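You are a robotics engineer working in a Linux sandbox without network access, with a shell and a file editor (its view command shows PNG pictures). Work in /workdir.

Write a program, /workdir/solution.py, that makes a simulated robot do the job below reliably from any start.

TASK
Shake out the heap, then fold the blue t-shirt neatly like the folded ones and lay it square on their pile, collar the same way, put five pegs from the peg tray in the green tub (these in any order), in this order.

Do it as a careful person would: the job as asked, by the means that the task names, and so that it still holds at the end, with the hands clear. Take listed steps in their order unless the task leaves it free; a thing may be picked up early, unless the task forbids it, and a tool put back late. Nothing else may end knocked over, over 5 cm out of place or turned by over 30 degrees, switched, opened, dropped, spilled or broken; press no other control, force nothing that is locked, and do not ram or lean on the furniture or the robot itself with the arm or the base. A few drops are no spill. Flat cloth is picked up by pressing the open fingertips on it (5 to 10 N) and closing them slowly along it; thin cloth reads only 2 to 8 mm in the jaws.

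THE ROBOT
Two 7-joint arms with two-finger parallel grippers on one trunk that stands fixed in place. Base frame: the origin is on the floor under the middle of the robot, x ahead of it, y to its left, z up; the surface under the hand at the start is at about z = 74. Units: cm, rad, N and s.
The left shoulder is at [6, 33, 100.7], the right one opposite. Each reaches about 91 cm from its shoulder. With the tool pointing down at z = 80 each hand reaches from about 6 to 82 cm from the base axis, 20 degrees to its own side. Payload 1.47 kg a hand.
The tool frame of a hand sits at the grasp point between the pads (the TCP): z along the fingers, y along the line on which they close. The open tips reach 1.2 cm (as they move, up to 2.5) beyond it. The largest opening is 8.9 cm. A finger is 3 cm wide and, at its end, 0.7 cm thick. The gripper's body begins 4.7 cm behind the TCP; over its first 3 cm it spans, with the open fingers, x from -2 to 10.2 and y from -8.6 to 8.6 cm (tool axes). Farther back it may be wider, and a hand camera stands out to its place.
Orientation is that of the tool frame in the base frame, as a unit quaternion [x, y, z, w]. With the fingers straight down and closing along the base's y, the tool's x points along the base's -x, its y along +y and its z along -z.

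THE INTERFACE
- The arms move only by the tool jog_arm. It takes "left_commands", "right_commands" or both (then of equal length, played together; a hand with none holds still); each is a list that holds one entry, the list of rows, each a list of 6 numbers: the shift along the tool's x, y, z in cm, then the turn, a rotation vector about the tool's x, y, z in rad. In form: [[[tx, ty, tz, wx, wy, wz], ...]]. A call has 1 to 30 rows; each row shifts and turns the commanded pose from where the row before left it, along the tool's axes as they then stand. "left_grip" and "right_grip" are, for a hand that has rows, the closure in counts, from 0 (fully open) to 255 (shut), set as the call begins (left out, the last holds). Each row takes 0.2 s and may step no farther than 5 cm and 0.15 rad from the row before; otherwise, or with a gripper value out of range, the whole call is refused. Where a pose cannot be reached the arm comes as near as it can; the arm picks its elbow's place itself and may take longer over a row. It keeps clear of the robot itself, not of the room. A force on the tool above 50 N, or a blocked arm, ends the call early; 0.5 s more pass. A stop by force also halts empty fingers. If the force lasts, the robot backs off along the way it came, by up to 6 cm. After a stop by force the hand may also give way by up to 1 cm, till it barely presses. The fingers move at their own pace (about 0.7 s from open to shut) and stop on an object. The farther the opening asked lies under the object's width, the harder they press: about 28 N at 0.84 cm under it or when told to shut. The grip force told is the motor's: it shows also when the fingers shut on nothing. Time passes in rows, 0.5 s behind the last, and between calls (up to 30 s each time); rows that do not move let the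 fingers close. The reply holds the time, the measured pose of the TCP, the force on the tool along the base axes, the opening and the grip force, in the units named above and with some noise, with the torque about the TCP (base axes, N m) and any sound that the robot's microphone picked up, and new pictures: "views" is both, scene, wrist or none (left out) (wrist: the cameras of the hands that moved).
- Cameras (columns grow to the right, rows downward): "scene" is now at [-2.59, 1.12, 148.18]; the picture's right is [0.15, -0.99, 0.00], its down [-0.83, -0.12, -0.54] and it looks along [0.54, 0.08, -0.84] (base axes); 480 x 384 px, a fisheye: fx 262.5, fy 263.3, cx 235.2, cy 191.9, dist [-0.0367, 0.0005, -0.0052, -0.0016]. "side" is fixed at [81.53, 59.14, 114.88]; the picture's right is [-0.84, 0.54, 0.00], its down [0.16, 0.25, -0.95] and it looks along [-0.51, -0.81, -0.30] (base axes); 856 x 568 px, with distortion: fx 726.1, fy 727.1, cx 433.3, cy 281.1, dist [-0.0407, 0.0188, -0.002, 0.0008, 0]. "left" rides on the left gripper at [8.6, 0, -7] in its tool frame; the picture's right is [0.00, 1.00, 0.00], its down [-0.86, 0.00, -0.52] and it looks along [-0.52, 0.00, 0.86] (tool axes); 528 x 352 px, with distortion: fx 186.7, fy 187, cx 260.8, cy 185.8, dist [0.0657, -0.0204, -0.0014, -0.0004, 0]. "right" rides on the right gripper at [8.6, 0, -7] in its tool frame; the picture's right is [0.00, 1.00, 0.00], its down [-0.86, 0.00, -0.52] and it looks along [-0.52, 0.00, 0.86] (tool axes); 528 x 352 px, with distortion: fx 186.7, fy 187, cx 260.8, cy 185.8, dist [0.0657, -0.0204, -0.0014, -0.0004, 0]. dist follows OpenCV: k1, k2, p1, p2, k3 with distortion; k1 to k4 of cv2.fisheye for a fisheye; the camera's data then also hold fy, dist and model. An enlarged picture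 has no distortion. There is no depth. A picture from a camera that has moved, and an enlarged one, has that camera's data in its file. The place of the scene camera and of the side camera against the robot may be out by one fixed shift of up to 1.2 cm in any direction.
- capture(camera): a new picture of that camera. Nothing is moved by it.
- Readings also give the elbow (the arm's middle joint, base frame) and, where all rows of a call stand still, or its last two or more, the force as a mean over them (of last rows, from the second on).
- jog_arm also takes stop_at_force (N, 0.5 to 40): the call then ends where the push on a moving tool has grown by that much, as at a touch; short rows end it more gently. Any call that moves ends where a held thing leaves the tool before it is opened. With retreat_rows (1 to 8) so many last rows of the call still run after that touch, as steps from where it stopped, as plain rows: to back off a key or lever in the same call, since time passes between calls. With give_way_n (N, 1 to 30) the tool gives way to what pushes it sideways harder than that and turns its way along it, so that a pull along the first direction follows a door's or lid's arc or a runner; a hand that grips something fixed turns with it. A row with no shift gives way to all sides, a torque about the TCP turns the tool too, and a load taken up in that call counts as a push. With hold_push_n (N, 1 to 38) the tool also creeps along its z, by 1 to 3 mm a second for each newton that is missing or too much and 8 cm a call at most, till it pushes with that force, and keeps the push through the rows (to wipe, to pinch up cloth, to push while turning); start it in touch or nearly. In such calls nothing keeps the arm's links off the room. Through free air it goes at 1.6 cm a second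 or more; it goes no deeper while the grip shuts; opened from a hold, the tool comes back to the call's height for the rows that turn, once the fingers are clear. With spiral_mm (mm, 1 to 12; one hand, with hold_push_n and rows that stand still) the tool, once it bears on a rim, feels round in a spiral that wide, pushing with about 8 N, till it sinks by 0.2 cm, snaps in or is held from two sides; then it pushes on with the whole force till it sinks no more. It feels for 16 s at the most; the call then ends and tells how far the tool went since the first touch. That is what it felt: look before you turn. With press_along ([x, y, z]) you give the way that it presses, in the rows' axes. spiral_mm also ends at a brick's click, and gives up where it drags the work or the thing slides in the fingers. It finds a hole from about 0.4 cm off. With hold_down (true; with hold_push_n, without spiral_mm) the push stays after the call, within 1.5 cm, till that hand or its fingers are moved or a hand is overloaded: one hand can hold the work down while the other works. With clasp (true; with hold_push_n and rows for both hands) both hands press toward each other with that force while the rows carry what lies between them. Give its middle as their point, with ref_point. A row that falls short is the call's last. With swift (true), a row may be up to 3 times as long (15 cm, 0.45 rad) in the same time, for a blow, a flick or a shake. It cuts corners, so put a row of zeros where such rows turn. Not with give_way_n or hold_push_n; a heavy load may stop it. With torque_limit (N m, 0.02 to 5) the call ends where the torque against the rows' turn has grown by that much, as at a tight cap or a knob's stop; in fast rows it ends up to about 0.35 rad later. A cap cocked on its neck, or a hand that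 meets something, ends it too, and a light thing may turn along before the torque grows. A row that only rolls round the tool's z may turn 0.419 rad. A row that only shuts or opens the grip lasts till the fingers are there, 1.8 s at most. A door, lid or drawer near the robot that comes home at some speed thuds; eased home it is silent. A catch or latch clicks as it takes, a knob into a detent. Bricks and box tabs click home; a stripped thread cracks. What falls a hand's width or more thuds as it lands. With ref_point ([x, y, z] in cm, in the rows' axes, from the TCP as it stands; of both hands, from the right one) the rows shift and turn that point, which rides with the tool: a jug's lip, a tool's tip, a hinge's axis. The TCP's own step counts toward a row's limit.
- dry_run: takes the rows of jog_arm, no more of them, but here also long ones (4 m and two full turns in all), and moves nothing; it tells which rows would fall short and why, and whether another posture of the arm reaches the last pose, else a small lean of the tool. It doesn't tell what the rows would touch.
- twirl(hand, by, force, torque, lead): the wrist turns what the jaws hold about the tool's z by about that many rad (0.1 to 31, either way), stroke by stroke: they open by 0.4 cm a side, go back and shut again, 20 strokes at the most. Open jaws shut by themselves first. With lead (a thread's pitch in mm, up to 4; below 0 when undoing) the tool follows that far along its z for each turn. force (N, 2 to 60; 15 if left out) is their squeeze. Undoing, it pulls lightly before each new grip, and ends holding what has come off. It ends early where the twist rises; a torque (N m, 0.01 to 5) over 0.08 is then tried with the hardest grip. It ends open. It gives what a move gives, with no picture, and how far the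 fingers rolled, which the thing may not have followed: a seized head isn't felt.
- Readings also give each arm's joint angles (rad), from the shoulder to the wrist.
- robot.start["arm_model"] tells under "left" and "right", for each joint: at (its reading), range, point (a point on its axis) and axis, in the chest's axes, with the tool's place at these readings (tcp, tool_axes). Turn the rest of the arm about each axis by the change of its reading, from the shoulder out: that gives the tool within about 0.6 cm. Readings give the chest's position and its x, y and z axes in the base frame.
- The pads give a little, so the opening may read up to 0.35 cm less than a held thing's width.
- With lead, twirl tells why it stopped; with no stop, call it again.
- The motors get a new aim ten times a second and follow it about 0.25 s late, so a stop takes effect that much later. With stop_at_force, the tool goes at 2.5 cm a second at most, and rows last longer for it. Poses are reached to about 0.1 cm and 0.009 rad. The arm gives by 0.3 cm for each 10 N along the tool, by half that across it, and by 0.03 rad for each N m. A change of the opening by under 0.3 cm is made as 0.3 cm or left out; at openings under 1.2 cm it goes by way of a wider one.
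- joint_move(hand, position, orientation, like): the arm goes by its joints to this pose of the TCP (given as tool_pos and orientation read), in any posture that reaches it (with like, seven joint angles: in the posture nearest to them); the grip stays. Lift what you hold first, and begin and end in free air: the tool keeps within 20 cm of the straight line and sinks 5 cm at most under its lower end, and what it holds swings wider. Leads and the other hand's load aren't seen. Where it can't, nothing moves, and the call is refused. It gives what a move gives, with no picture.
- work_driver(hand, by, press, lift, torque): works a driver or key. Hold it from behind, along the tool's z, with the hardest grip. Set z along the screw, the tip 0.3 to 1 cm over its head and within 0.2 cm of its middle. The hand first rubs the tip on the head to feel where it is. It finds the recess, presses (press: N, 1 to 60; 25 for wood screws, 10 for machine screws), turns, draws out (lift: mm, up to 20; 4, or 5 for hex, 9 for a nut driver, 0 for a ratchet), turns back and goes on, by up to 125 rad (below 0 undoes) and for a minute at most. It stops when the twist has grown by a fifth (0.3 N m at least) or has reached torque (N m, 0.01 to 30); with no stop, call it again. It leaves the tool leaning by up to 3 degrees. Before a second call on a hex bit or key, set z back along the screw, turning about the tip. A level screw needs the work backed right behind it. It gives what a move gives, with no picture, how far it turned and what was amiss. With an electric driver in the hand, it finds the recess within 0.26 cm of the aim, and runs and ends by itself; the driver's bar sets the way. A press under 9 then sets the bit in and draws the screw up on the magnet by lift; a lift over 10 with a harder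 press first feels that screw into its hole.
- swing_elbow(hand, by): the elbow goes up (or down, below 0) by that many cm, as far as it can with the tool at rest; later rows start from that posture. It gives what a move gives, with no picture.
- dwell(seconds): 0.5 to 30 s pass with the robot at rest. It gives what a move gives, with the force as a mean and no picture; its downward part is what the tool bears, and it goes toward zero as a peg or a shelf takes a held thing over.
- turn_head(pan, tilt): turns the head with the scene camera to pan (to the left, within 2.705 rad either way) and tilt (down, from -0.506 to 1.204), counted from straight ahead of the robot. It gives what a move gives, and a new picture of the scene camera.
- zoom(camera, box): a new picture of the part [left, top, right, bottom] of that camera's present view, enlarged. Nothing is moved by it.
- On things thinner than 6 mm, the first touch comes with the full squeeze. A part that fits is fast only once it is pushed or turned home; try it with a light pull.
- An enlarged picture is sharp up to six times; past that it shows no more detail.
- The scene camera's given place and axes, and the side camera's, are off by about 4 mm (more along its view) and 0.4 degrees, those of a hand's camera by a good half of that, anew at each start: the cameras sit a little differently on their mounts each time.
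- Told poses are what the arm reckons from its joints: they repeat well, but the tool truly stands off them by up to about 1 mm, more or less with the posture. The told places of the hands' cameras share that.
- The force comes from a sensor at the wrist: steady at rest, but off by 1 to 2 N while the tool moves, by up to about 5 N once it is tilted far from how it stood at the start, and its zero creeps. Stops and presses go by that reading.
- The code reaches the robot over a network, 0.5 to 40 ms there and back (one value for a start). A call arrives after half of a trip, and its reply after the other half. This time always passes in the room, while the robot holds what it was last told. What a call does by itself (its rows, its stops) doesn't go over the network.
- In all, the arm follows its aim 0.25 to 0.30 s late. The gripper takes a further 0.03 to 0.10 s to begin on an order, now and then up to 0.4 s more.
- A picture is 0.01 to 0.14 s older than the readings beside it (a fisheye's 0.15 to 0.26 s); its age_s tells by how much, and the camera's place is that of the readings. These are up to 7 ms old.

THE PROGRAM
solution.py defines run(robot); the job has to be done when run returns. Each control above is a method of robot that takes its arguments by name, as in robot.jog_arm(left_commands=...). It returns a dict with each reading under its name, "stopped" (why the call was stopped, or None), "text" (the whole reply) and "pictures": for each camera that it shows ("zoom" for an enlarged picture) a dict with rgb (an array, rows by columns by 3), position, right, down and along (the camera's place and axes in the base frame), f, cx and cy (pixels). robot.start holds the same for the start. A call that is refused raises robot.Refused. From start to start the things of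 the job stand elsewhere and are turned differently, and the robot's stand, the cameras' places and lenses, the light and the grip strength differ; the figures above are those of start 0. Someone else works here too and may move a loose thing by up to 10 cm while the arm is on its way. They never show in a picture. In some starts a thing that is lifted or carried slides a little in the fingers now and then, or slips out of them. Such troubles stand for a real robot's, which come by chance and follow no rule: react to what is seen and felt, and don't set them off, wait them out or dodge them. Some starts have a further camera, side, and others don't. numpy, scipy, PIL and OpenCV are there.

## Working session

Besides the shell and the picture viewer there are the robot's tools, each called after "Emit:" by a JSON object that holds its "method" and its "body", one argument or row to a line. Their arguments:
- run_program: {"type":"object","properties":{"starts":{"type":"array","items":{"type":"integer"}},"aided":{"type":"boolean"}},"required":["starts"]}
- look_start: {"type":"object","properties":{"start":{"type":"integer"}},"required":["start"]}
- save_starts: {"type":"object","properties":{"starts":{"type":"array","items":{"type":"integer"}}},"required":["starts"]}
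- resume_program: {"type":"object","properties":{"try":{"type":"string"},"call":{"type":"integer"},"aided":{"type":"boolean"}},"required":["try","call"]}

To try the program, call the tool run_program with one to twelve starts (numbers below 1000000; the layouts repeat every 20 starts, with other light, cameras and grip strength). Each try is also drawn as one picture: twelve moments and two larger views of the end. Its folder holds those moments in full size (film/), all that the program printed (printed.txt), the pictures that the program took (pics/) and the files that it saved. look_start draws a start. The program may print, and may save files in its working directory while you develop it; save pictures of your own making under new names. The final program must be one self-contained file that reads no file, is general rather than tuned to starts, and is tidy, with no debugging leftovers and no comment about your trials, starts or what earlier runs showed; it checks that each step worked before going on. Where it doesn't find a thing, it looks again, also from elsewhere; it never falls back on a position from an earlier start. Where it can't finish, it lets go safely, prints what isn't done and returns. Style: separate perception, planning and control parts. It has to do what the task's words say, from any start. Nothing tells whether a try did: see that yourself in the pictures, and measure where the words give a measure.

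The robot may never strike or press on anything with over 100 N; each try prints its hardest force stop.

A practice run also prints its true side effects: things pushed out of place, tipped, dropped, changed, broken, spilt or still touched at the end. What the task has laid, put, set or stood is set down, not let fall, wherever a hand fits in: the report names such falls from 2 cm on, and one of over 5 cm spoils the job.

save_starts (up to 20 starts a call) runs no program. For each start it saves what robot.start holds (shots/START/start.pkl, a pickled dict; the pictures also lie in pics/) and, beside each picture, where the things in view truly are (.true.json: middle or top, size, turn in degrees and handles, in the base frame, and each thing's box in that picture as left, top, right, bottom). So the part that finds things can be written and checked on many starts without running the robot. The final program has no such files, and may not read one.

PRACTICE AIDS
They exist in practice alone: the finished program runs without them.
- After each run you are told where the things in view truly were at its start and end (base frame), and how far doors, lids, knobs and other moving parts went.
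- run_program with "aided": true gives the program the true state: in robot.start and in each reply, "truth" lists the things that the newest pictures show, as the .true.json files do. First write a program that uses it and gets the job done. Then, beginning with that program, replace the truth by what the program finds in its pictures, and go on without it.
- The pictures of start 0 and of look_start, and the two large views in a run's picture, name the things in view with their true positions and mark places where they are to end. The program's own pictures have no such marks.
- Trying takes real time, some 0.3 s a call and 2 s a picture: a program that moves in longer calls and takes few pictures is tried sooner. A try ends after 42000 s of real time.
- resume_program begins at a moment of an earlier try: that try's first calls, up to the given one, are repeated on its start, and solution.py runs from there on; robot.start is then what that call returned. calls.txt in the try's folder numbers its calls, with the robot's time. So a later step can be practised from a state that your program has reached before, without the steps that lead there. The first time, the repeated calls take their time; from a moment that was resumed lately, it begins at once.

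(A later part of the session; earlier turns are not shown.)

```bash
cd /workdir; cat dev/src/e_ctl.py
```

```text
# ----------------------------------------------------------------- control

class Arms:
    """Moves the hands by aims for their fingertips, and takes pictures."""

    def __init__(self, robot):
        self.robot, self.state = robot, robot.start
        self.aims = {hand: aim(self.tip(hand), self.tip(hand)[2]) for hand in SIDE}
        self.holding = set()
        self.view, self.mount_error = None, np.zeros(6)
        self.calls = 0; self.reply = robot.start  #DEV

    def call(self, name, **arguments):
        try:
            reply = getattr(self.robot, name)(**arguments)
        except self.robot.Refused as refusal:
            raise Trouble(f"the robot refused a call: {refusal}") from refusal
        self.calls += 1; self.reply = reply  #DEV
        if time.time() - _T0 > 8600: raise RuntimeError('DEV time is up')  #DEV
        if reply.get('stopped') and 'stop_at_force' not in arguments: log('   STOPPED', name, reply['stopped'])  #DEV
        if "left_tool_pos" in reply:
            self.state = reply
        return reply

    def note(self, tag):  #DEV
        r = self.state  #DEV
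        log(f"[{self.calls} {r['clock']}s {time.time() - _T0:.0f}] {tag} L", self.tip('left'), r['left_opening'], vec(*r['left_force']), 'R', self.tip('right'), r['right_opening'], vec(*r['right_force']), 'j1j3', vec(*r['left_joint angles'])[[0, 2]], vec(*r['right_joint angles'])[[0, 2]])  #DEV
        t = self.truth()  #DEV
        if t: log('      hem', t['own_corners'][:2], 'slv', t['own_corners'][2:], 'neck', t['neck'], 'open', t['lies_open'], 'top', t['top_z'])  #DEV
    def truth(self, name='blue t-shirt'):  #DEV
        return next((t for t in self.reply.get('truth', []) if t['name'] == name), None)  #DEV
    def pose(self, hand):
        return vec(*self.state[hand + "_tool_pos"]), Rotation.from_quat(self.state[hand + "_orientation"]).as_matrix()

    def tip(self, hand):
        position, axes = self.pose(hand)
        return position + TIP * axes[:, 2]

    def span(self):
        return norm(self.tip("left") - self.tip("right"))

    def opening(self, hand):
        return self.state[hand + "_opening"]

    def tension(self):
        """How hard the hands pull on each other, both together."""
        across = unit(self.tip("left") - self.tip("right"))
        return float((vec(*self.state["right_force"]) - vec(*self.state["left_force"])) @ across)

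    def links(self):
        """Both arms as thick rods: their ends and their radius."""
        rods = []
        for hand in SIDE:
            position, axes = self.pose(hand)
            elbow, flange = vec(*self.state[hand + "_elbow"]), position - 24.7 * axes[:, 2]
            wrist = flange - 7.6 * unit(np.cross(axes[:, 2], np.cross(flange - elbow, axes[:, 2])))
            rods += [(SHOULDER[hand], elbow, 8), (elbow, wrist, 8), (flange, position - 8 * axes[:, 2], 6),
                     (position - 8 * axes[:, 2], position + TIP * axes[:, 2], 3.5),
                     (position - 7 * axes[:, 2], position + axes @ vec(9, 0, -7), 3.5)]
        return rods

    def shifted(self, hand, xy=(0, 0), z=0.0):
        return self.aims[hand] + vec(*xy, z, 0, 0, 0)

    def lift(self, hands):
        """Raises these hands above all that stands on the table."""
        low = {hand: self.shifted(hand, z=TABLE + 14 - self.aims[hand][2]) for hand in hands
               if self.tip(hand)[2] < TABLE + 12}
        if low:
            self.move(low)

    def take_posture(self, goals):
        """Brings empty hands to their aims by the joints, which also sets the elbows up again."""
        self.lift(goals)
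        waiting = sorted(goals, key=lambda hand: SIDE[hand] * (self.aims[hand][1] - goals[hand][1]))
        for hand in waiting * 2:
            if hand in waiting and self._joint_move(hand, goals[hand]):
                waiting.remove(hand)
        if waiting:
            self.move({hand: goals[hand] for hand in waiting})

    def _joint_move(self, hand, goal):
        position, axes = tool_pose(hand, goal)
        like = solve_arm(hand, self.robot.start["arm_model"][hand], self.state["chest position"], goal)
        try:
            reply = self.call("joint_move", hand=hand, position=position.tolist(), like=like.tolist(),
                              orientation=Rotation.from_matrix(axes).as_quat().tolist())
        except Trouble:
            log('   REFUSED', hand, goal, sys.exc_info()[1])  #DEV
            return False
        if norm(self.tip(hand) - goal[:3]) > 2:
            self.aims[hand][:3] = self.tip(hand)
            raise Trouble("an arm was stopped on its way: " + str(reply["stopped"]))
        if np.abs(like - reply[hand + '_joint angles']).max() > 1: log('   POSTURE', hand, goal, like, reply[hand + '_joint angles'])  #DEV
        self.aims[hand] = goal.copy()
        return True

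    def park(self, hands=SIDE):
        """Puts empty hands aside, out of the head's view of the table."""
        self.take_posture({hand: PARK[hand] for hand in hands if norm(self.tip(hand) - PARK[hand][:3]) > 1})

    def _path(self, waypoints, hands, step, twist):
        """Row by row: the leg of the way, and for each moving hand its position, its axes and its aim."""
        now = {hand: np.r_[self.tip(hand), self.aims[hand][3:]] for hand in hands}
        slack = {hand: rotvec(self.pose(hand)[1] @ tool_pose(hand, now[hand])[1].T) for hand in hands}
        rows = [{hand: self.pose(hand) + (now[hand],) for hand in hands}]
        for leg, waypoint in enumerate(waypoints):
            goal = {hand: waypoint.get(hand, now[hand]) for hand in hands}
            count = max(1, int(np.ceil(max(norm((goal[hand] - now[hand])[:3]) for hand in hands) / step)),
                        int(max(abs(goal[hand][3] - now[hand][3]) for hand in hands) / 0.8))
            for share in np.arange(1, count + 1) / count:
                start, end = rows[-1], {}
                for hand in hands:
                    target = now[hand] + (goal[hand] - now[hand]) * share
                    axes = turn(slack[hand] * (1 - share)) @ tool_pose(hand, target)[1]
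                    end[hand] = target[:3] - TIP * axes[:, 2], rotvec(start[hand][1].T @ axes), target
                parts = max(max(norm(end[hand][1]), norm(end[hand][0] - start[hand][0]) / 35) for hand in hands)
                for part in np.linspace(0, 1, 1 + max(1, int(np.ceil(parts / twist))))[1:]:
                    rows.append({hand: (start[hand][0] + (end[hand][0] - start[hand][0]) * part,
                                        start[hand][1] @ turn(end[hand][1] * part), end[hand][2]) for hand in hands})
                    rows[-1]["leg"] = leg
            now, slack = goal, {hand: np.zeros(3) for hand in hands}
        return rows[1:]

    def move(self, *waypoints, step=4.5, jaws=None, **options):
        """Goes through the waypoints, each a dict of aims by hand. False where a touch that was asked for ends it."""
        hands = [hand for hand in SIDE if any(hand in waypoint for waypoint in waypoints)]
        for hand, opening in (jaws or {}).items():
            options[hand + "_grip"] = closure(opening)
        for _ in range(4):
            row = self._play(self._path(waypoints, hands, step, 0.4 if options.get("swift") else 0.135), hands, options)
            if row is None:
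                return True
            if self.state["stopped"]:
                if "stop_at_force" in options:
                    return False
                if "blocked" not in self.state["stopped"]:
                    raise Trouble("a hand was stopped on its way: " + self.state["stopped"])
            waypoints = waypoints[row["leg"]:]
            self._ease(hands)
        raise Trouble("a place was out of reach")

    def _ease(self, hands):
        """Draws arms that can't go on back a little, and raises elbows that have sunk."""
        self.call("jog_arm", **{hand + "_commands": [[[0, 0, -0.7, 0, 0, 0]] * 2] for hand in hands})
        for hand in hands:
            if abs(self.state[hand + "_joint angles"][2]) > 0.6:
                with suppress(Trouble):
                    self.call("swing_elbow", hand=hand, by=15)

    def _play(self, rows, hands, options):
        """Sends the rows. If they end early, gives the one at which that happened."""
        for first in range(0, len(rows), 30):
            batch, arguments = rows[first:first + 30], dict(options)
            for hand in hands:
                poses = [self.pose(hand)] + [row[hand][:2] for row in batch]
                steps = [np.r_[axes.T @ (there - here), rotvec(axes.T @ next_axes)]
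                         for (here, axes), (there, next_axes) in zip(poses, poses[1:])]
                if first and len(steps) < 30 and not options.get("swift"):
                    steps = [steps[0] / 2] * 2 + steps[1:]
                most = vec(14.9, 0.44) if options.get("swift") else vec(4.99, 0.149)
                steps = [step / max(1, norm(step[:3]) / most[0], norm(step[3:]) / most[1]) for step in steps]
                arguments[hand + "_commands"] = [[step.tolist() for step in steps]]
            stopped = self.call("jog_arm", **arguments)["stopped"]
            off = [max(norm(self.pose(hand)[0] - row[hand][0]) for hand in hands) for row in batch]
            ended = bool(stopped) or off[-1] > 1.5
            row = batch[np.argmin(off)] if ended else batch[-1]
            self.aims.update({hand: row[hand][2] for hand in hands})
            if ended:
                if not stopped: log('   SHORT', [(hand, batch[-1][hand][2], self.tip(hand), self.state[hand + '_joint angles']) for hand in hands], [l for l in self.state['text'].split('\n') if 'row' in l])  #DEV
                return row
        return None

    def nudge(self, shifts, rest=2, **options):
        """Shifts hands without turning them, by the rows given in base axes, and lets them come to rest."""
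        for hand, rows in shifts.items():
            options[hand + "_commands"] = [[[*(self.pose(hand)[1].T @ row), 0, 0, 0] for row in rows] + [[0] * 6] * rest]
        stopped = self.call("jog_arm", **options)["stopped"]
        for hand in shifts:
            self.aims[hand] = np.r_[self.tip(hand), self.aims[hand][3:]]
        if stopped:
            raise Trouble("a hand was stopped on its way: " + stopped)

    def still(self, hands, rows=1, jaws=None, **options):
        """Rows without motion, to work the jaws or to press."""
        for hand in hands:
            options[hand + "_commands"] = [[[0] * 6] * rows]
            if jaws is not None:
                options[hand + "_grip"] = closure(jaws)
        self.call("jog_arm", **options)

    def pinch(self, pinches, push=7):
        """Presses the fingertips on the cloth and shuts them along it; a hand that gets nothing tries further in."""
        log('   pinch', [(p.hand, p.aim[:2], np.degrees(p.aim[3]), p.lean, p.aim[5]) for p in pinches])  #DEV
        self.take_posture({pinch.hand: pinch.aim + vec(0, 0, 15 - 4 * pinch.lean, 0, 0, 0) for pinch in pinches})
        for inset in (0, 0.8, 2.4):
            near = {pinch.hand: pinch.aim + vec(*-inset * pinch.outward, 1.2 + 1.6 * np.sin(pinch.lean), 0, 0, 0)
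                    for pinch in pinches}
            self.move({hand: goal + vec(0, 0, 4, 0, 0, 0) for hand, goal in near.items()}, near,
                      jaws={pinch.hand: pinch.opening for pinch in pinches})
            down = unit(-sum(self.pose(hand)[1][2] for hand in near)).tolist()
            self.still(near, 6, hold_push_n=push, press_along=down)
            self.still(near, 6, jaws=0, hold_push_n=push, press_along=down)
            self.note('shut')  #DEV
            self.holding |= {hand for hand in near if self.opening(hand) > 0.1}
            pinches = [pinch for pinch in pinches if pinch.hand not in self.holding]
            if not pinches:
                return
            log('   MISS', [p.hand for p in pinches])  #DEV
            self.still([pinch.hand for pinch in pinches], jaws=2)
        raise Trouble("the fingers did not get hold of the cloth")

    def release(self, hands, away=None, opening=2.4):
        """Opens the jaws and slides them off the cloth."""
        hands = list(hands)
        self.still(hands, jaws=opening)
        self.holding -= set(hands)
        if away is not None:
            self.move({hand: self.shifted(hand, away[hand], 0.5) for hand in hands}, step=1.5)

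    def tighten(self, enough, stride, widest=80):
        """Moves the hands apart until the cloth between them pulls that much harder."""
        across = unit(self.tip("left") - self.tip("right"))
        self.still(SIDE, 3)
        slack, pull = self.tension(), 0.0
        while pull < enough and self.span() < widest:
            step = np.interp(pull, [0.2 * enough, 0.7 * enough], [stride, 1.2])
            self.nudge({hand: [side * across * step / 2] for hand, side in SIDE.items()})
            pull = self.tension() - slack
            log('   span', self.span(), 'pull', pull, 'slack', slack)  #DEV

    def shake(self, stroke, times):
        """Swings the holding hands to and fro, fast."""
        rows = [stroke, -stroke] * times
        self.nudge({hand: rows for hand in self.holding}, 3, swift=True)

    def look(self):
        self.view = Picture(self.call("turn_head", pan=0.15, tilt=0.8)["pictures"]["scene"])

    def capture(self, hand):
        return Picture(self.call("capture", camera=hand)["pictures"][hand])

    def zoom(self, points):
        """An enlarged picture from the head that holds these points of the table."""
        pixels, size = self.view.project(at_height(np.array(points, float), TABLE)), self.view.rgb.shape[1::-1]
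        box = np.r_[np.clip(pixels.min(0), 0, size), np.clip(pixels.max(0), 0, size)]
        reply = self.call("zoom", camera="scene", box=[int(side) for side in box])
        return Picture(reply["pictures"]["zoom"], self.mount_error)
```

```bash
cd /workdir; ls -la --time-style=full-iso runs/042_start109 runs/042_start139 | head -30; nproc; uptime; free -g
```

```text
runs/042_start109:
total 4120
drwxr-xr-x   4 agent agent    4096 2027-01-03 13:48:37.737620940 +0000 .
drwxr-xr-x 177 agent agent    4096 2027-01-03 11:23:18.529253178 +0000 ..
-rw-r--r--   1 agent agent    5107 1970-01-01 00:00:00.000000000 +0000 calls.txt
drwxr-xr-x   2 agent agent    4096 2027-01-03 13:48:37.633620935 +0000 film
-rw-r--r--   1 agent agent 1267266 1970-01-01 00:00:00.000000000 +0000 film.png
-rw-r--r--   1 agent agent   20690 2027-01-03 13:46:53.601616548 +0000 log.txt
drwxr-xr-x   2 agent agent    4096 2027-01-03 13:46:16.727099173 +0000 pics
-rw-r--r--   1 agent agent    1890 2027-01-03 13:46:53.605616548 +0000 printed.txt
-rw-r--r--   1 agent agent   95412 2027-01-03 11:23:18.535755947 +0000 solution.py
-rw-r--r--   1 agent agent 2792431 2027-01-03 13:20:01.721203842 +0000 stack201.pkl

runs/042_start139:
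total 1372
drwxr-xr-x   4 agent agent    4096 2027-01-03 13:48:41.077621081 +0000 .
drwxr-xr-x 177 agent agent    4096 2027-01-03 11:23:18.529253178 +0000 ..
-rw-r--r--   1 agent agent    3500 1970-01-01 00:00:00.000000000 +0000 calls.txt
drwxr-xr-x   2 agent agent    4096 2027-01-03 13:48:41.005621078 +0000 film
-rw-r--r--   1 agent agent 1268230 1970-01-01 00:00:00.000000000 +0000 film.png
-rw-r--r--   1 agent agent   11933 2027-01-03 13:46:57.241616701 +0000 log.txt
drwxr-xr-x   2 agent agent    4096 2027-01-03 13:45:49.616586802 +0000 pics
-rw-r--r--   1 agent agent    1591 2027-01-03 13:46:57.241616701 +0000 printed.txt
-rw-r--r--   1 agent agent   95412 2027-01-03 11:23:17.634458362 +0000 solution.py
2
 19:57:40 up  8:39,  0 users,  load average: 0.00, 0.00, 0.00
               total        used        free      shared  buff/cache   available
Mem:               3           0           3           0           0           3
Swap:              0           0           0
```

```bash
cd /workdir; cat tmp/w2.py; cat dev/mont.py; cat dev/off.py; grep -v "^      hem\|span " runs/042_start112/log.txt | sed -E 's/ j1j3.*//' | cut -c1-260 | sed -n 1,70p
```

```text
exec(open('/workdir/dev/off.py').read()); exec(open('/workdir/dev/runs.py').read())
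run=sys.argv[1]; tags=sys.argv[2].split(','); ims=[]
for k in map(int,sys.argv[3:]):
    zs,notes=parse(f'/workdir/runs/{run}_start{k}'); row=[]
    for t in tags:
        c=[z for z in zs if z['note'] and z['note']['tag']==t and z['call']-z['note']['call']<3]
        row.append(topview(c[0],box=(16,74,-30,46),cell=0.2,h=75) if c else np.zeros((290,380,3),np.uint8))
    ims+=row
sheet(ims,len(tags))
import sys,cv2,numpy as np,glob
# mont.py cols cellw files...
cols=int(sys.argv[1]); w=int(sys.argv[2]); fs=sys.argv[3:]
ims=[]
for f in fs:
    im=cv2.imread(f)
    if im is None: continue
    im=cv2.resize(im,(w,int(im.shape[0]*w/im.shape[1])),interpolation=cv2.INTER_AREA)
    p=f.split('/'); cv2.putText(im,(p[-3].replace('_start','s')+' ' if len(p)>2 else '')+p[-1][:-4],(3,12),0,0.4,(0,255,255),1); ims.append(im)
rows=[]
for i in range(0,len(ims),cols):
    g=ims[i:i+cols]; h=max(x.shape[0] for x in g); R=np.zeros((h,w*cols,3),np.uint8)
    for j,x in enumerate(g): R[:x.shape[0],j*w:j*w+w]=x
    rows.append(R)
cv2.imwrite('/workdir/tmp/a.png',np.vstack(rows))
import json,sys,glob
from PIL import Image
exec(open('/workdir/dev/src/a_head.py').read().replace("open('log.txt', 'w')","sys.stdout"))
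for _f in ('b_cam','c_see','d_plan'):
    try: exec(open(f'/workdir/dev/src/{_f}.py').read())
    except FileNotFoundError: pass
def load(f,err=np.zeros(6)):
    d=json.load(open(f[:-4]+'.json')); d['rgb']=np.array(Image.open(f).convert('RGB')); return Picture(d,err)
def show(rgb,f='/workdir/tmp/a.png'): Image.fromarray(rgb).save(f)
VARIANT 0
survey edge 27.2 top 78.27 pile <[52.5 62.6] -0.1 [34.7 27.3]> tray <[52.5 62.8] -0.7 [36.7 34. ]> pegs <[ 39.4 -28.3] -7.1 [15.1 21.1]> tub <[ 56.9 -24.5] 0.0 [12.2 15.2]> middle <[27.2 14.4] 0.0 > lane <[31.7 16. ] 0.0 >
   anchors [array([-1.6, -1.3,  0. ]), array([-0.7, -0.3,  0. ])] [0.4 0.3 0.5] [ 0.2 -0.1 -0.1]
   pinch [['right', array([50.5,  6.8]), -11.69, 0.0, 0.07]]
[27 40.1s 485] shut L [ 42.  48. 102.] 8.0 [ 0.2  0.  -0.3] R [50.6  7.  74.6] 0.51 [0.3 0.6 7.2]
[29 46.9s 783] hang L [ 42.  48. 102.] 8.0 [0.1 0.  0. ] R [ 46.9  10.5 155.4] 0.51 [-0.3 -0.1 -1.1]
   yaw -0.0
[30 53.5s 1026] trailed L [ 42.  48. 102.] 8.0 [ 0.4  0.1 -0.4] R [82.2  1.2 94.2] 0.48 [-0.1  0.  -0.4]
   pinch [['left', array([33.4, 20.3]), -105.16, 0.0, 0.07]]
[35 61.8s 1395] shut L [33.5 20.2 74.3] 0.58 [ 1.2 -0.7  6.4] R [82.1  1.2 94.2] 0.48 [-0.1  0.  -0.3]
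[50 87.3s 2265] two-hand hang L [ 49.8  49.1 145.8] 0.51 [ 0.2 -1.2 -0.7] R [ 50.  -20.4 145.9] 0.48 [-0.1  1.2 -0.9]
[52 96.3s 2559] laid L [81.2 35.3 79.1] 0.51 [0.6 0.2 0.4] R [81.3 -6.6 79.1] 0.48 [ 0.2  0.  -0.3]
   pinch [['left', array([50.5, 27.5]), 49.48, 0.0, -0.07]]
[59 108.1s 2971] shut L [50.8 27.5 74.2] 0.35 [0.1 0.7 7.1] R [81.2 -6.6 79.1] 0.48 [0.4 0.  0. ]
[70 125.6s 3427] two-hand hang L [ 50.1  45.6 145.9] 0.35 [ 0.3 -0.7 -0.7] R [ 49.9 -16.8 146. ] 0.48 [ 0.   0.6 -0.4]
[72 135.5s 3680] laid L [81.3 35.2 79.1] 0.35 [ 0.3 -0.1 -0.1] R [81.2 -6.6 79. ] 0.48 [0.2 0.2 0.1]
   pinch [['left', array([42.9, 38.3]), -1.31, 0.0, -0.07], ['right', array([42.3, -7. ]), -1.31, 0.0, 0.07]]
[80 152.8s 3974] shut L [43.  38.  74.2] 0.48 [ 1.  -1.   6.4] R [42.5 -6.7 74.1] 0.35 [0.1 0.7 7.1]
[88 166.0s 4227] hem hang L [ 50.5  39.  146. ] 0.45 [ 0.4 -2.4 -0.7] R [ 50.5  -7.  146. ] 0.35 [ 0.   2.7 -0.6]
[90 173.8s 4382] hem lay L [84.8 38.9 88.1] 0.45 [ 0.1 -2.1  0. ] R [84.8 -7.  88.1] 0.35 [-0.1  2.1 -0.4]
   collar [31.8 16.4]
   body <[31.8 16.4] 0.1 > width 47.56 shoulders [26.17, 27.84]
   FACING 0.0083 truth front False
   hands in body [array([53.1, 22.4]), array([ 53. , -23.5])]
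   beyond [-28.9 -30.5   3.3   3.3   3.6   3.6   3.6   3.6   3.6   3.6   3.6   3.8   3.8   3.9   3.9   3.9   3.9   3.7   3.6]
   overshoot {'left': 3.77, 'right': 3.49} further {'left': -8, 'right': -8} tension 2.8
   beyond [-28.5  -0.2  -0.1  -0.1   0.1   0.3   0.5   0.6   0.6   0.6   0.6   0.6   0.6   0.5   0.5   0.4   0.4   0.4   0.4]
   overshoot {'left': 0.44, 'right': 0.16} further {'left': -1.59, 'right': -2.06} tension 2.5
[103 190.1s 4671] crossed L [ 42.  48. 102.] 2.4 [ 0.2 -0.4  0.1] R [ 42.  -31.9 102. ] 2.37 [-0.1  0.4  0.2]
   located [31.8 16.1] [36.43, 0.0]
   folded <[31.8 16.1] -0.0 > length 36.43 [36.49, 36.43, 36.43, 35.97, 35.94] left [15.54, 23.93, 24.19, 26.4, 26.19, 25.45, 25.76] right [16.66, 23.06, 27.2, 27.06, 27.52, 23.06, 23.06]
   pinch [['left', array([ 47.4, -10.7]), -37.36, 0.5, 0.17], ['right', array([65.3, -6.1]), -0.02, 0.0, 0.07]]
[109 202.1s 4860] shut L [ 47.9 -11.1  75. ] 0.35 [0.7 0.3 6.8] R [65.  -5.8 74.3] 0.38 [0.3 1.1 7.5]
   track <[32.1 15.1] -0.6 > fit 44 of 178 collar [32.2 15.5]
[112 205.2s 4967] sleeve out L [ 47.8 -12.6  79.6] 0.35 [ 0.7  0.3 -0.2] R [65.1 -6.3 75.5] 0.35 [-0.9  0.4  0.1]
   places {'right': array([ 9.4, 34. ]), 'left': array([17.9, 16.7])}
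[113 208.7s 5071] slid L [ 48.1 -20.3  82.9] 0.35 [1.1 0.5 0.1] R [ 65.1 -12.8  82.9] 0.35 [-0.5  0.  -0.1]
   shift 9.93 expected <[32.1  5.2] -0.6 >
   track <[34.6  0.7] 8.2 > fit 36 of 178 collar None
   track <[35.3  0.2] 11.3 > fit 43 of 178 collar None
   beyond [-0.  -0.2 -0.3 -0.6 -0.7 -1.1 -1.2 -0.8 -0.5 -0.2 -0.   0.5  0.6  0.1]
   overshoot {'right': -0.01, 'left': -0.55} further {'left': -2, 'right': -2} tension 1.63
[122 224.5s 5383] side right L [ 42.  48. 102.] 2.37 [ 0.6 -0.4 -0.1] R [ 42. -32. 102.] 2.37 [-0.2  0.3  0. ]
   located None [36.82, 0.26]
   folded <[35.3  0.2] -0.2 > length 36.37 [36.73, 36.37, 36.08, nan, nan] left [23.24, 31.77, 37.47, 41.5, 37.79, 35.61, 31.33] right [7.21, 8.42, 7.07, 5.48, 5.12, 5.1, 4.84]
   right edge [9.22, -0.16]
TROUBLE the first side did not stay folded
[123 224.5s 5384] trouble L [ 42.  48. 102.] 2.37 [ 0.6 -0.4 -0.1] R [ 42. -32. 102.] 2.37 [-0.2  0.3  0. ]
   pinch [['left', array([55.5, 40.2]), -20.94, 0.0, -0.07]]
[130 232.6s 5506] shut L [55.8 40.1 74.2] 0.29 [ 0.4 -1.5  6.9] R [ 42. -32. 102.] 3.07 [0.  0.2 0.1]
[132 239.2s 5671] hang L [ 46.3  18.6 155.5] 0.26 [-0.1 -0.3 -1.3] R [ 42. -32. 102.] 3.07 [0.  0.2 0.2]
   yaw -1.7
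[134 249.0s 5904] trailed L [82.1 27.4 94.1] 0.26 [-0.2 -0.2 -0.1] R [ 42. -32. 102.] 3.07 [0.4 0.4 0.2]
   pinch [['right', array([44.6, -2.1]), -26.73, 0.0, 0.07]]
[139 257.6s 6122] shut L [82.1 27.4 94.1] 0.26 [ 0.2 -0.3 -0.3] R [44.8 -1.9 74.1] 0.32 [0.3 0.4 7.5]
[154 282.5s 6703] two-hand hang L [ 49.9  49.9 145.9] 0.26 [-0.1 -1.2 -0.7] R [ 50.1 -21.3 146.1] 0.32 [ 0.1  1.6 -0.4]
[156 291.4s 6908] laid L [81.2 35.4 79.1] 0.26 [ 0.2 -0.1  0.2] R [81.3 -6.6 79.2] 0.32 [0.3 0.1 0. ]
   pinch [['right', array([50.9, -2. ]), -41.33, 0.0, 0.07]]
[163 305.3s 7258] shut L [81.2 35.4 79.1] 0.26 [ 0.1 -0.2 -0.2] R [51.1 -1.9 74.2] 0.38 [0.1 0.1 6.5]
[175 326.1s 7722] two-hand hang L [ 50.   47.7 145.9] 0.26 [-0.4 -1.4 -0.7] R [ 50.1 -19.  145.9] 0.38 [ 0.   1.2 -0.1]
[177 334.1s 7914] laid L [81.2 35.3 79. ] 0.26 [ 0.2  0.  -0.1] R [81.2 -6.6 79.1] 0.35 [-0.4  0.3  0.2]
   pinch [['left', array([47.4, 36.5]), -3.0, 0.0, -0.07], ['right', array([44.3, -5.5]), -3.0, 0.0, 0.07]]
[185 351.1s 8228] shut L [47.6 36.5 74.2] 0.13 [-0.1  0.2  7.7] R [44.4 -5.2 74.2] 0.51 [0.  0.5 6.9]
[193 364.6s 8525] hem hang L [ 50.4  38.5 146.1] 0.06 [ 0.2 -1.9  0.1] R [ 50.7  -6.5 146.2] 0.45 [-0.5  1.7 -1. ]
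Traceback (most recent call last):
  File "solution.py", line 1859, in run
    try: _run(robot)  #DEV
         ~~~~^^^^^^^
  File "solution.py", line 1854, in run
    for reason in job.do():
```

```bash
cd /workdir; cat dev/src/c_see.py
```

```text
WHOLE_TABLE = (20, 105, -72, 88)
TRAY_RIM, TUB_RIM, PEG_LEVEL = TABLE + 1.2, TABLE + 6, TABLE + 1.8

HALF_WIDTH = 23.3


class Room:
    """What stands on the table."""

    def __init__(self, edge, pile, top, tray, peg_tray, tub, pegs=0):
        self.edge, self.pile, self.top, self.tray = edge, pile, top, tray
        self.peg_tray, self.tub, self.pegs = peg_tray, tub, pegs

    def put_tray(self, frame):
        """Notes a new place of the linen tray, with the pile on it."""
        self.pile, self.tray = (box.moved(self.tray, frame) for box in (self.pile, self.tray))

    def clearance(self, points):
        """How far these points are from the trays, the tub and the table's edge."""
        gaps = [box.gap(points) for box in (self.tray, self.peg_tray, self.tub)]
        return np.min(gaps + [points[..., 0] - self.edge], 0)

    def free_strip(self):
        """From which y to which the table is free."""
        return max(box.corners()[:, 1].max() for box in (self.peg_tray, self.tub)), self.tray.corners()[:, 1].min()


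def find_table_edge(picture, y):
    """The x at which the bright table top ends toward the robot."""
    plan = Plan(picture, TABLE, (10, 40, y - 20, y + 20))
    light = np.log(plan.rgb.mean(2) + 10)
    rise = gaussian_filter1d(np.median(np.gradient(light, axis=0), axis=1), 1.5)
    peak = (rise >= np.roll(rise, 1)) & (rise >= np.roll(rise, -1)) & (rise > 0.35 * rise.max())
    return float(plan.x[peak, 0].max())


def find_pile(picture, top, box=WHOLE_TABLE):
    """The rectangle of the largest blue thing that fills one, with its outline."""
    plan = Plan(picture, top, box, 0.25)
    for patch in plan.patches(blue_mask(plan.rgb), 500):
        outline = plan.outline(patch)
        pile = Box.around(outline).lengthwise()
        if cv2.contourArea(outline.astype(np.float32)) > 0.78 * pile.size.prod():
            pile.outline = outline
            return pile
    return None


def find_tub(picture, box=WHOLE_TABLE):
    """The green tub's rim, with u across its narrow way."""
    plan = Plan(picture, TUB_RIM, box, 0.25)
    for patch in plan.patches(green_mask(plan.rgb), 60):
        tub = Box.around(plan.points(patch))
        if tub.size[0] > tub.size[1]:
            tub = Box(tub.origin, wrap(tub.yaw + np.pi / 2, np.pi), tub.size[::-1])
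        if tub.size[1] < 26:
            return tub
    return None


def find_pegs(picture, box=WHOLE_TABLE, cell=0.2):
    """The orange pegs, with u along each."""
    plan = Plan(picture, PEG_LEVEL, box, cell)
    mask = cv2.morphologyEx(orange_mask(plan.rgb).astype(np.uint8), cv2.MORPH_CLOSE, np.ones((3, 3), np.uint8))
    pegs = []
    for patch in plan.patches(mask, 3):
        points = plan.points(patch)
        along = np.linalg.svd(points - points.mean(0), full_matrices=False)[2][0]
        peg = Box.aligned(points, wrap(bearing(along), np.pi))
        if 4.5 < peg.size[0] < 11 and peg.size[1] < 5:
            pegs.append(peg)
    return pegs


def fit_tray(picture, guess, reach, turns, rims=((0, 0), (0, 1), (1, 0), (1, 1))):
    """A cream tray near a guess, by the step in yellowness at these rims, each given by its axis and its end."""
    plan = Plan(picture, TRAY_RIM, window(guess.origin, norm(guess.size) / 2 + reach + 1))
    yellow = tint(plan.rgb, 1, 2)
    yellow = np.where(blue_mask(plan.rgb) | orange_mask(plan.rgb) | green_mask(plan.rgb), np.nan, yellow)
    shifts, along = np.arange(-reach, reach, 0.1)[:, None], np.linspace(-0.35, 0.35, 40)[None]
    best = -np.inf, guess
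    for yaw in guess.yaw + np.arange(-turns, turns + 0.001, 0.01):
        frame, total, limits = Frame(guess.origin, yaw), 0, np.outer(guess.size / 2, [-1, 1])
        for axis, end in rims:
            out = (guess.size[axis] / 2 + shifts) * (2 * end - 1)
            line = np.broadcast_arrays(out, along * guess.size[1 - axis])
            rows = plan.values(yellow, frame.at(*(line[::-1] if axis else line)))
            step = np.nan_to_num(np.clip(rows[:-6] - rows[6:], -0.06, 0.06)).mean(1)
            total += step.max()
            moved = end if (axis, 1 - end) in rims else [0, 1]
            limits[axis, moved] += out[np.argmax(gaussian_filter1d(step, 2)) + 3, 0] - limits[axis, end]
        if total > best[0]:
            best = total, Box(frame.at(*limits.mean(1)), yaw, np.ptp(limits, axis=1))
    return best[1]


def find_linen_tray(picture, pile):
    return fit_tray(picture, Box(pile.origin, pile.yaw, pile.size + [2, 5.5]), 2.5, 0.05, ((1, 0), (1, 1)))


def find_rim(picture, tray, side):
    """The linen tray, set right by one of its long rims."""
    return fit_tray(picture, tray, 2.2, 0.09, ((1, int(side > 0)),))


def find_peg_tray(picture, pegs):
    row = Box.around(np.vstack([peg.corners() for peg in pegs]))
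    return fit_tray(picture, Box(row.origin, row.yaw, row.size + [6, 3]), 2.5, 0.12)


def outline_shift(picture, seen, true):
    """How far a thing's outline is seen off its true place, by the edges that face away from the camera."""
    outward = normals(true, 3)
    away = np.sum(outward * (true - picture.place[:2]), axis=1) > 0.15 * distances(true, picture.place[:2])
    true, outward, tree, shift = true[away], outward[away], cKDTree(seen), np.zeros(2)
    for tolerance in (4, 3, 2, 1, 0.7, 0.5):
        misfit = np.sum((seen[tree.query(true + shift)[1]] - true - shift) * outward, axis=1)
        near = np.abs(misfit) < tolerance
        shift += np.linalg.lstsq(outward[near], misfit[near], rcond=None)[0]
    return shift


def find_mount_error(picture, seen, true):
    """The least shift and turn of the head camera that bring places seen with it onto their true ones."""
    pixels = picture.project(seen)

    def misfit(error):
        off = Picture(picture.data, error).project(true) - pixels
        return np.r_[off.ravel() / 0.5, error[:3] / 0.8, error[3:] / 0.005]

    return least_squares(misfit, np.zeros(6), x_scale=[1] * 3 + [0.01] * 3).x


class Cloth:
    """The outline of the loose shirt, without the stretches where an arm or the pile hides it."""

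    def __init__(self, picture, room, rods, z=TABLE + 0.6):
        plan = Plan(picture, z, (room.edge - 12, 105, -50, 80), 0.25)
        corners = room.pile.corners()
        pile = np.vstack([picture.cast(at_height(corners, level), z) for level in (TABLE, room.top)])
        parts = plan.patches(blue_mask(plan.rgb) & ~plan.cover(pile, 0.9), 20)
        outlines = [plan.outline(part) for part in parts if plan.points(part)[:, 0].max() > room.edge + 3]
        if not outlines:
            raise Trouble("the shirt is not in sight")
        self.all, self.all_outward = np.vstack(outlines), np.vstack([normals(outline, 4) for outline in outlines])
        cut = plan.cover(pile, 1.6) | (cv2.erode(plan.rgb.max(2), np.ones((7, 7))) == 0)
        self.sure = ~picture.hidden(at_height(self.all, z), rods) & (plan.values(np.float32(cut), self.all) < 0.5)
        if self.sure.sum() < 20:
            raise Trouble("the shirt is hidden")
        self.points, self.outward = self.all[self.sure], self.all_outward[self.sure]
        self.sharp_bend, self.bend, self.broad_bend = (
            np.hstack([bends(outline, span) for outline in outlines])[self.sure] for span in (3, 6, 34))
        self.middle = plan.points(parts[0]).mean(0)

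    def tip(self, direction, near=None, within=5.0):
        """The point that stands out farthest in a direction, or None."""
        points = self.points if near is None else self.points[distances(self.points, near) < within]
        return points[np.argmax(points @ direction)] if len(points) else None

    def pointing(self, tip):
        """The direction in which the cloth points at a tip."""
        return unit(tip - self.all[distances(self.all, tip) < 4].mean(0))

    def reach(self, frame, axis, sign, at, band=1.0):
        """How far the cloth reaches along one axis of a frame, at a place on the other; nan where it isn't seen."""
        local = frame.local(self.points)
        found = sign * local[np.abs(local[:, 1 - axis] - at) < band, axis]
        return float(found.max()) if len(found) else np.nan


def find_hem(cloth, held):
    """The hem's corners, by hand, if the shirt lies before the holding hands with a long, straight end. Else None."""
    free = cloth.points[cloth.points[:, 0] < held[0] - 12]
    if not len(free):
        return None
    corners = {hand: free[np.argmax(free @ [-1, 0.9 * side])] for hand, side in SIDE.items()}
    across = corners["left"] - corners["right"]
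    width, depth = norm(across), held[0] - max(corner[0] for corner in corners.values())
    if not 34 < width < 51 or depth < 25 or abs(bearing(across) - QUARTER) > 0.28:
        return None
    end = Frame(corners["right"], bearing(leftward(across)))
    bulge = [cloth.reach(end, 0, 1, -v) for v in np.linspace(2, width - 2, 15)]
    return corners if -1.5 < np.nanmin(bulge) and np.nanmax(bulge) < 4.8 else None


def hem_side(cloth, held):
    """The hand that has a corner of the hem, if that shows: the shirt spreads wider on the other side. Else None."""
    x, y = (cloth.points - held).T
    if not all(cloth.reach(Frame(held, 0), 0, -1, v, 1.5) > 24 for v in (-8, 8)):
        return None
    to_left = y[x < -11].max() + y[x < -11].min()
    return None if abs(to_left) < 6 else "right" if to_left > 0 else "left"


def hung_by_sleeve(cloth, held, hand):
    """Whether a hand has the tip of a sleeve rather than the neck, by how deep the shirt hung on its side."""
    return cloth.reach(Frame(held, 0), 0, -1, 8 * SIDE[hand], 1.5) > 26.7


def find_collar(cloth, frame, within):
    """The point midway between the neck's two corners, near a frame's origin. Else None."""
    sharp = (cloth.sharp_bend > 0.5) & (distances(cloth.points, frame.origin) < within + 8)
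    corners = list(zip(cloth.points[sharp], cloth.sharp_bend[sharp]))
    best = 0, None
    for (left, one), (right, other) in permutations(corners, 2):
        neck = Frame((left + right) / 2, bearing(left - right) - QUARTER)
        if 12 < norm(left - right) < 16 and abs(wrap(neck.yaw - frame.yaw)) < 0.35 \
                and norm(neck.origin - frame.origin) < within and one + other > best[0] \
                and all(-3.5 < cloth.reach(neck, 0, -1, v) < 0.3 for v in (-2.5, 2.5)):
            best = one + other, neck.origin
    return best[1]


def find_body(cloth, lane):
    """The frame of a shirt whose upper part lies flat along a lane, by its neck and its sides. Else None."""
    collar = find_collar(cloth, lane, 11)
    log('   collar', collar)  #DEV
    if collar is None:
        return None
    frame = Frame(collar, lane.yaw)
    left, right = (cloth.reach(frame, 1, side, 35, 3) for side in (1, -1))
    left = left if left > 0 else 2 * HALF_WIDTH - right
    body = Frame(collar, bearing(frame.at(35, (left - right) / 2) - collar))
    folded_in = any(0 < cloth.reach(body, 1, side, 15, 6) < 24 for side in (1, -1))
    log('   body', body, 'width', left + right, 'shoulders', [cloth.reach(body, 1, side, 15, 6) for side in (1, -1)])  #DEV
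    return body if 43.5 < left + right < 51 and not folded_in and abs(body.yaw - lane.yaw) < 0.2 else None


def find_edge(cloth, frame, axis, sign, places):
    """A straight edge of the folded shirt: how far it lies along an axis at 0 on the other, and its slope. Else None."""
    reach = np.array([cloth.reach(frame, axis, sign, at, 0.5) for at in places])
    seen = reach > (25 if axis == 0 else 5)
    if seen.sum() < 6:
        return None
    slope, offset = theilslopes(reach[seen], places[seen], method="joint")[:2]
    return offset, slope


def find_folded(cloth, guess, across):
    """The frame of a shirt that is folded to its length, by its collar and by the given stretch of its far crease.

    What is hidden is taken from the guess.
    """
    collar = find_collar(cloth, guess, 5)
    frame = Frame(guess.origin if collar is None else collar, guess.yaw)
    crease = find_edge(cloth, frame, 0, 1, np.arange(*across))
    log('   located', collar, crease)  #DEV
    return Frame(frame.origin, frame.yaw - (np.clip(crease[1], -0.2, 0.2) if crease else 0))


def track(cloth, guess, pattern, within):
    """The frame in which a part of the outline that was seen before fits the cloth now, or else the guess."""
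    tree, pivot, frame = cKDTree(cloth.points), pattern.mean(0), guess
    for tolerance in np.geomspace(within, 0.7, 8):
        points, centre = frame.at(*pattern.T), frame.at(*pivot)
        gap, nearest = tree.query(points)
        outward, near = cloth.outward[nearest], gap < tolerance
        misfit = np.sum((cloth.points[nearest] - points) * outward, axis=1)[near]
        lever = np.sum((points - centre)[:, ::-1] * [-1, 1] * outward, axis=1)
        effect = np.column_stack([outward, lever / 15])[near]
        step = np.linalg.solve(effect.T @ effect + 2 * np.eye(3), effect.T @ misfit)
        turned = Frame(centre + step[:2], frame.yaw + step[2] / 15)
        frame = Frame(turned.at(*-pivot), turned.yaw)
    log('   track', frame, 'fit', int(near.sum()), 'of', len(gap), 'collar', find_collar(cloth, frame, 5))  #DEV
    return frame if near.sum() > 18 and norm(frame.origin - guess.origin) < 1.5 * within else guess


def find_packet(cloth, guess):
    """The rectangle of the folded shirt, with u along its right edge from the collar to the crease. Else None."""
    edge = find_edge(cloth, guess, 1, -1, np.arange(8.0, 32))
    if not edge:
        return None
    frame = Frame(guess.at(0, -edge[0]), guess.yaw - edge[1])
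    near = -np.nanmean([cloth.reach(frame, 0, -1, v, 3.5) for v in (4, 17.5)])
    far = np.nanmedian([cloth.reach(frame, 0, 1, v) for v in range(7, 20, 2)])
    width = np.nanmedian([cloth.reach(frame, 1, 1, u) for u in range(8, 32, 2)])
    return None if np.isnan(near + far + width) else Box(frame.at((near + far) / 2, width / 2), frame.yaw, (far - near, width))


def find_overhang(picture, pile, z, end):
    """How far the cloth reaches beyond the sides and one end of the pile, in that half of it."""
    stack = find_pile(picture, z, window(pile.origin, 32))
    if not stack:
        return np.inf
    local = pile.local(stack.outline)
    half = local[end * local[:, 0] > 0]
    log('      beyond end,left,right', vec((end * half[:, 0]).max() - pile.size[0] / 2, half[:, 1].max() - pile.size[1] / 2, -half[:, 1].min() - pile.size[1] / 2))  #DEV
    return float((np.abs(half) - pile.size / 2).max())


def find_height(pictures, pile, top):
    """How high the stack's plain half stands above the pile, by the levels at which two pictures of it agree."""
    u, v = np.meshgrid(np.arange(-17, 3, 0.125), np.arange(-13, 13, 0.125), indexing="ij")
    blur = lambda image, cells: cv2.GaussianBlur(image, (0, 0), cells)
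    heights, agreement = np.arange(0, 9, 0.15), []
    for height in heights:
        seen = [picture.sample(at_height(pile.at(u, v), top + height)).astype(np.float32) for picture in pictures]
        one, other = (blur(light, 1.5) - blur(light, 6) for light in np.log(np.mean(seen, -1) + 5))
        agreement.append(blur(one * other, 14) / np.sqrt(blur(one ** 2, 14) * blur(other ** 2, 14) + 1e-12))
    return float(np.percentile(heights[np.argmax(agreement, 0)][(np.abs(u + 7) < 6) & (np.abs(v) < 9)], 75))


def find_scoop(picture, collar, z, within):
    """The seam of a neck that is cut deep, as at a shirt's front: how clearly it shows, and its lowest point."""
    plan = Plan(picture, z, window(collar.at(6, 0), 15 + within), 0.1)
    light = np.log(plan.rgb.mean(2).astype(np.float32) + 5)
    seams = np.clip(cv2.GaussianBlur(light, (0, 0), 4.5) - cv2.GaussianBlur(light, (0, 0), 1.2), -0.05, 0.05)
    depth, middle, bend, v = np.meshgrid(np.arange(5.5, 11, 0.1), np.arange(-within, within + 0.1, 0.5),
                                         np.arange(0.05, 0.13, 0.01), np.linspace(-6, 6, 40), indexing="ij")
    contrast = plan.values(seams, collar.at(depth - bend * v ** 2, middle + v)).mean(-1)
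    best = np.unravel_index(np.argmax(contrast), contrast.shape)
    return float(contrast[best]), vec(depth[best][0], middle[best][0])
```

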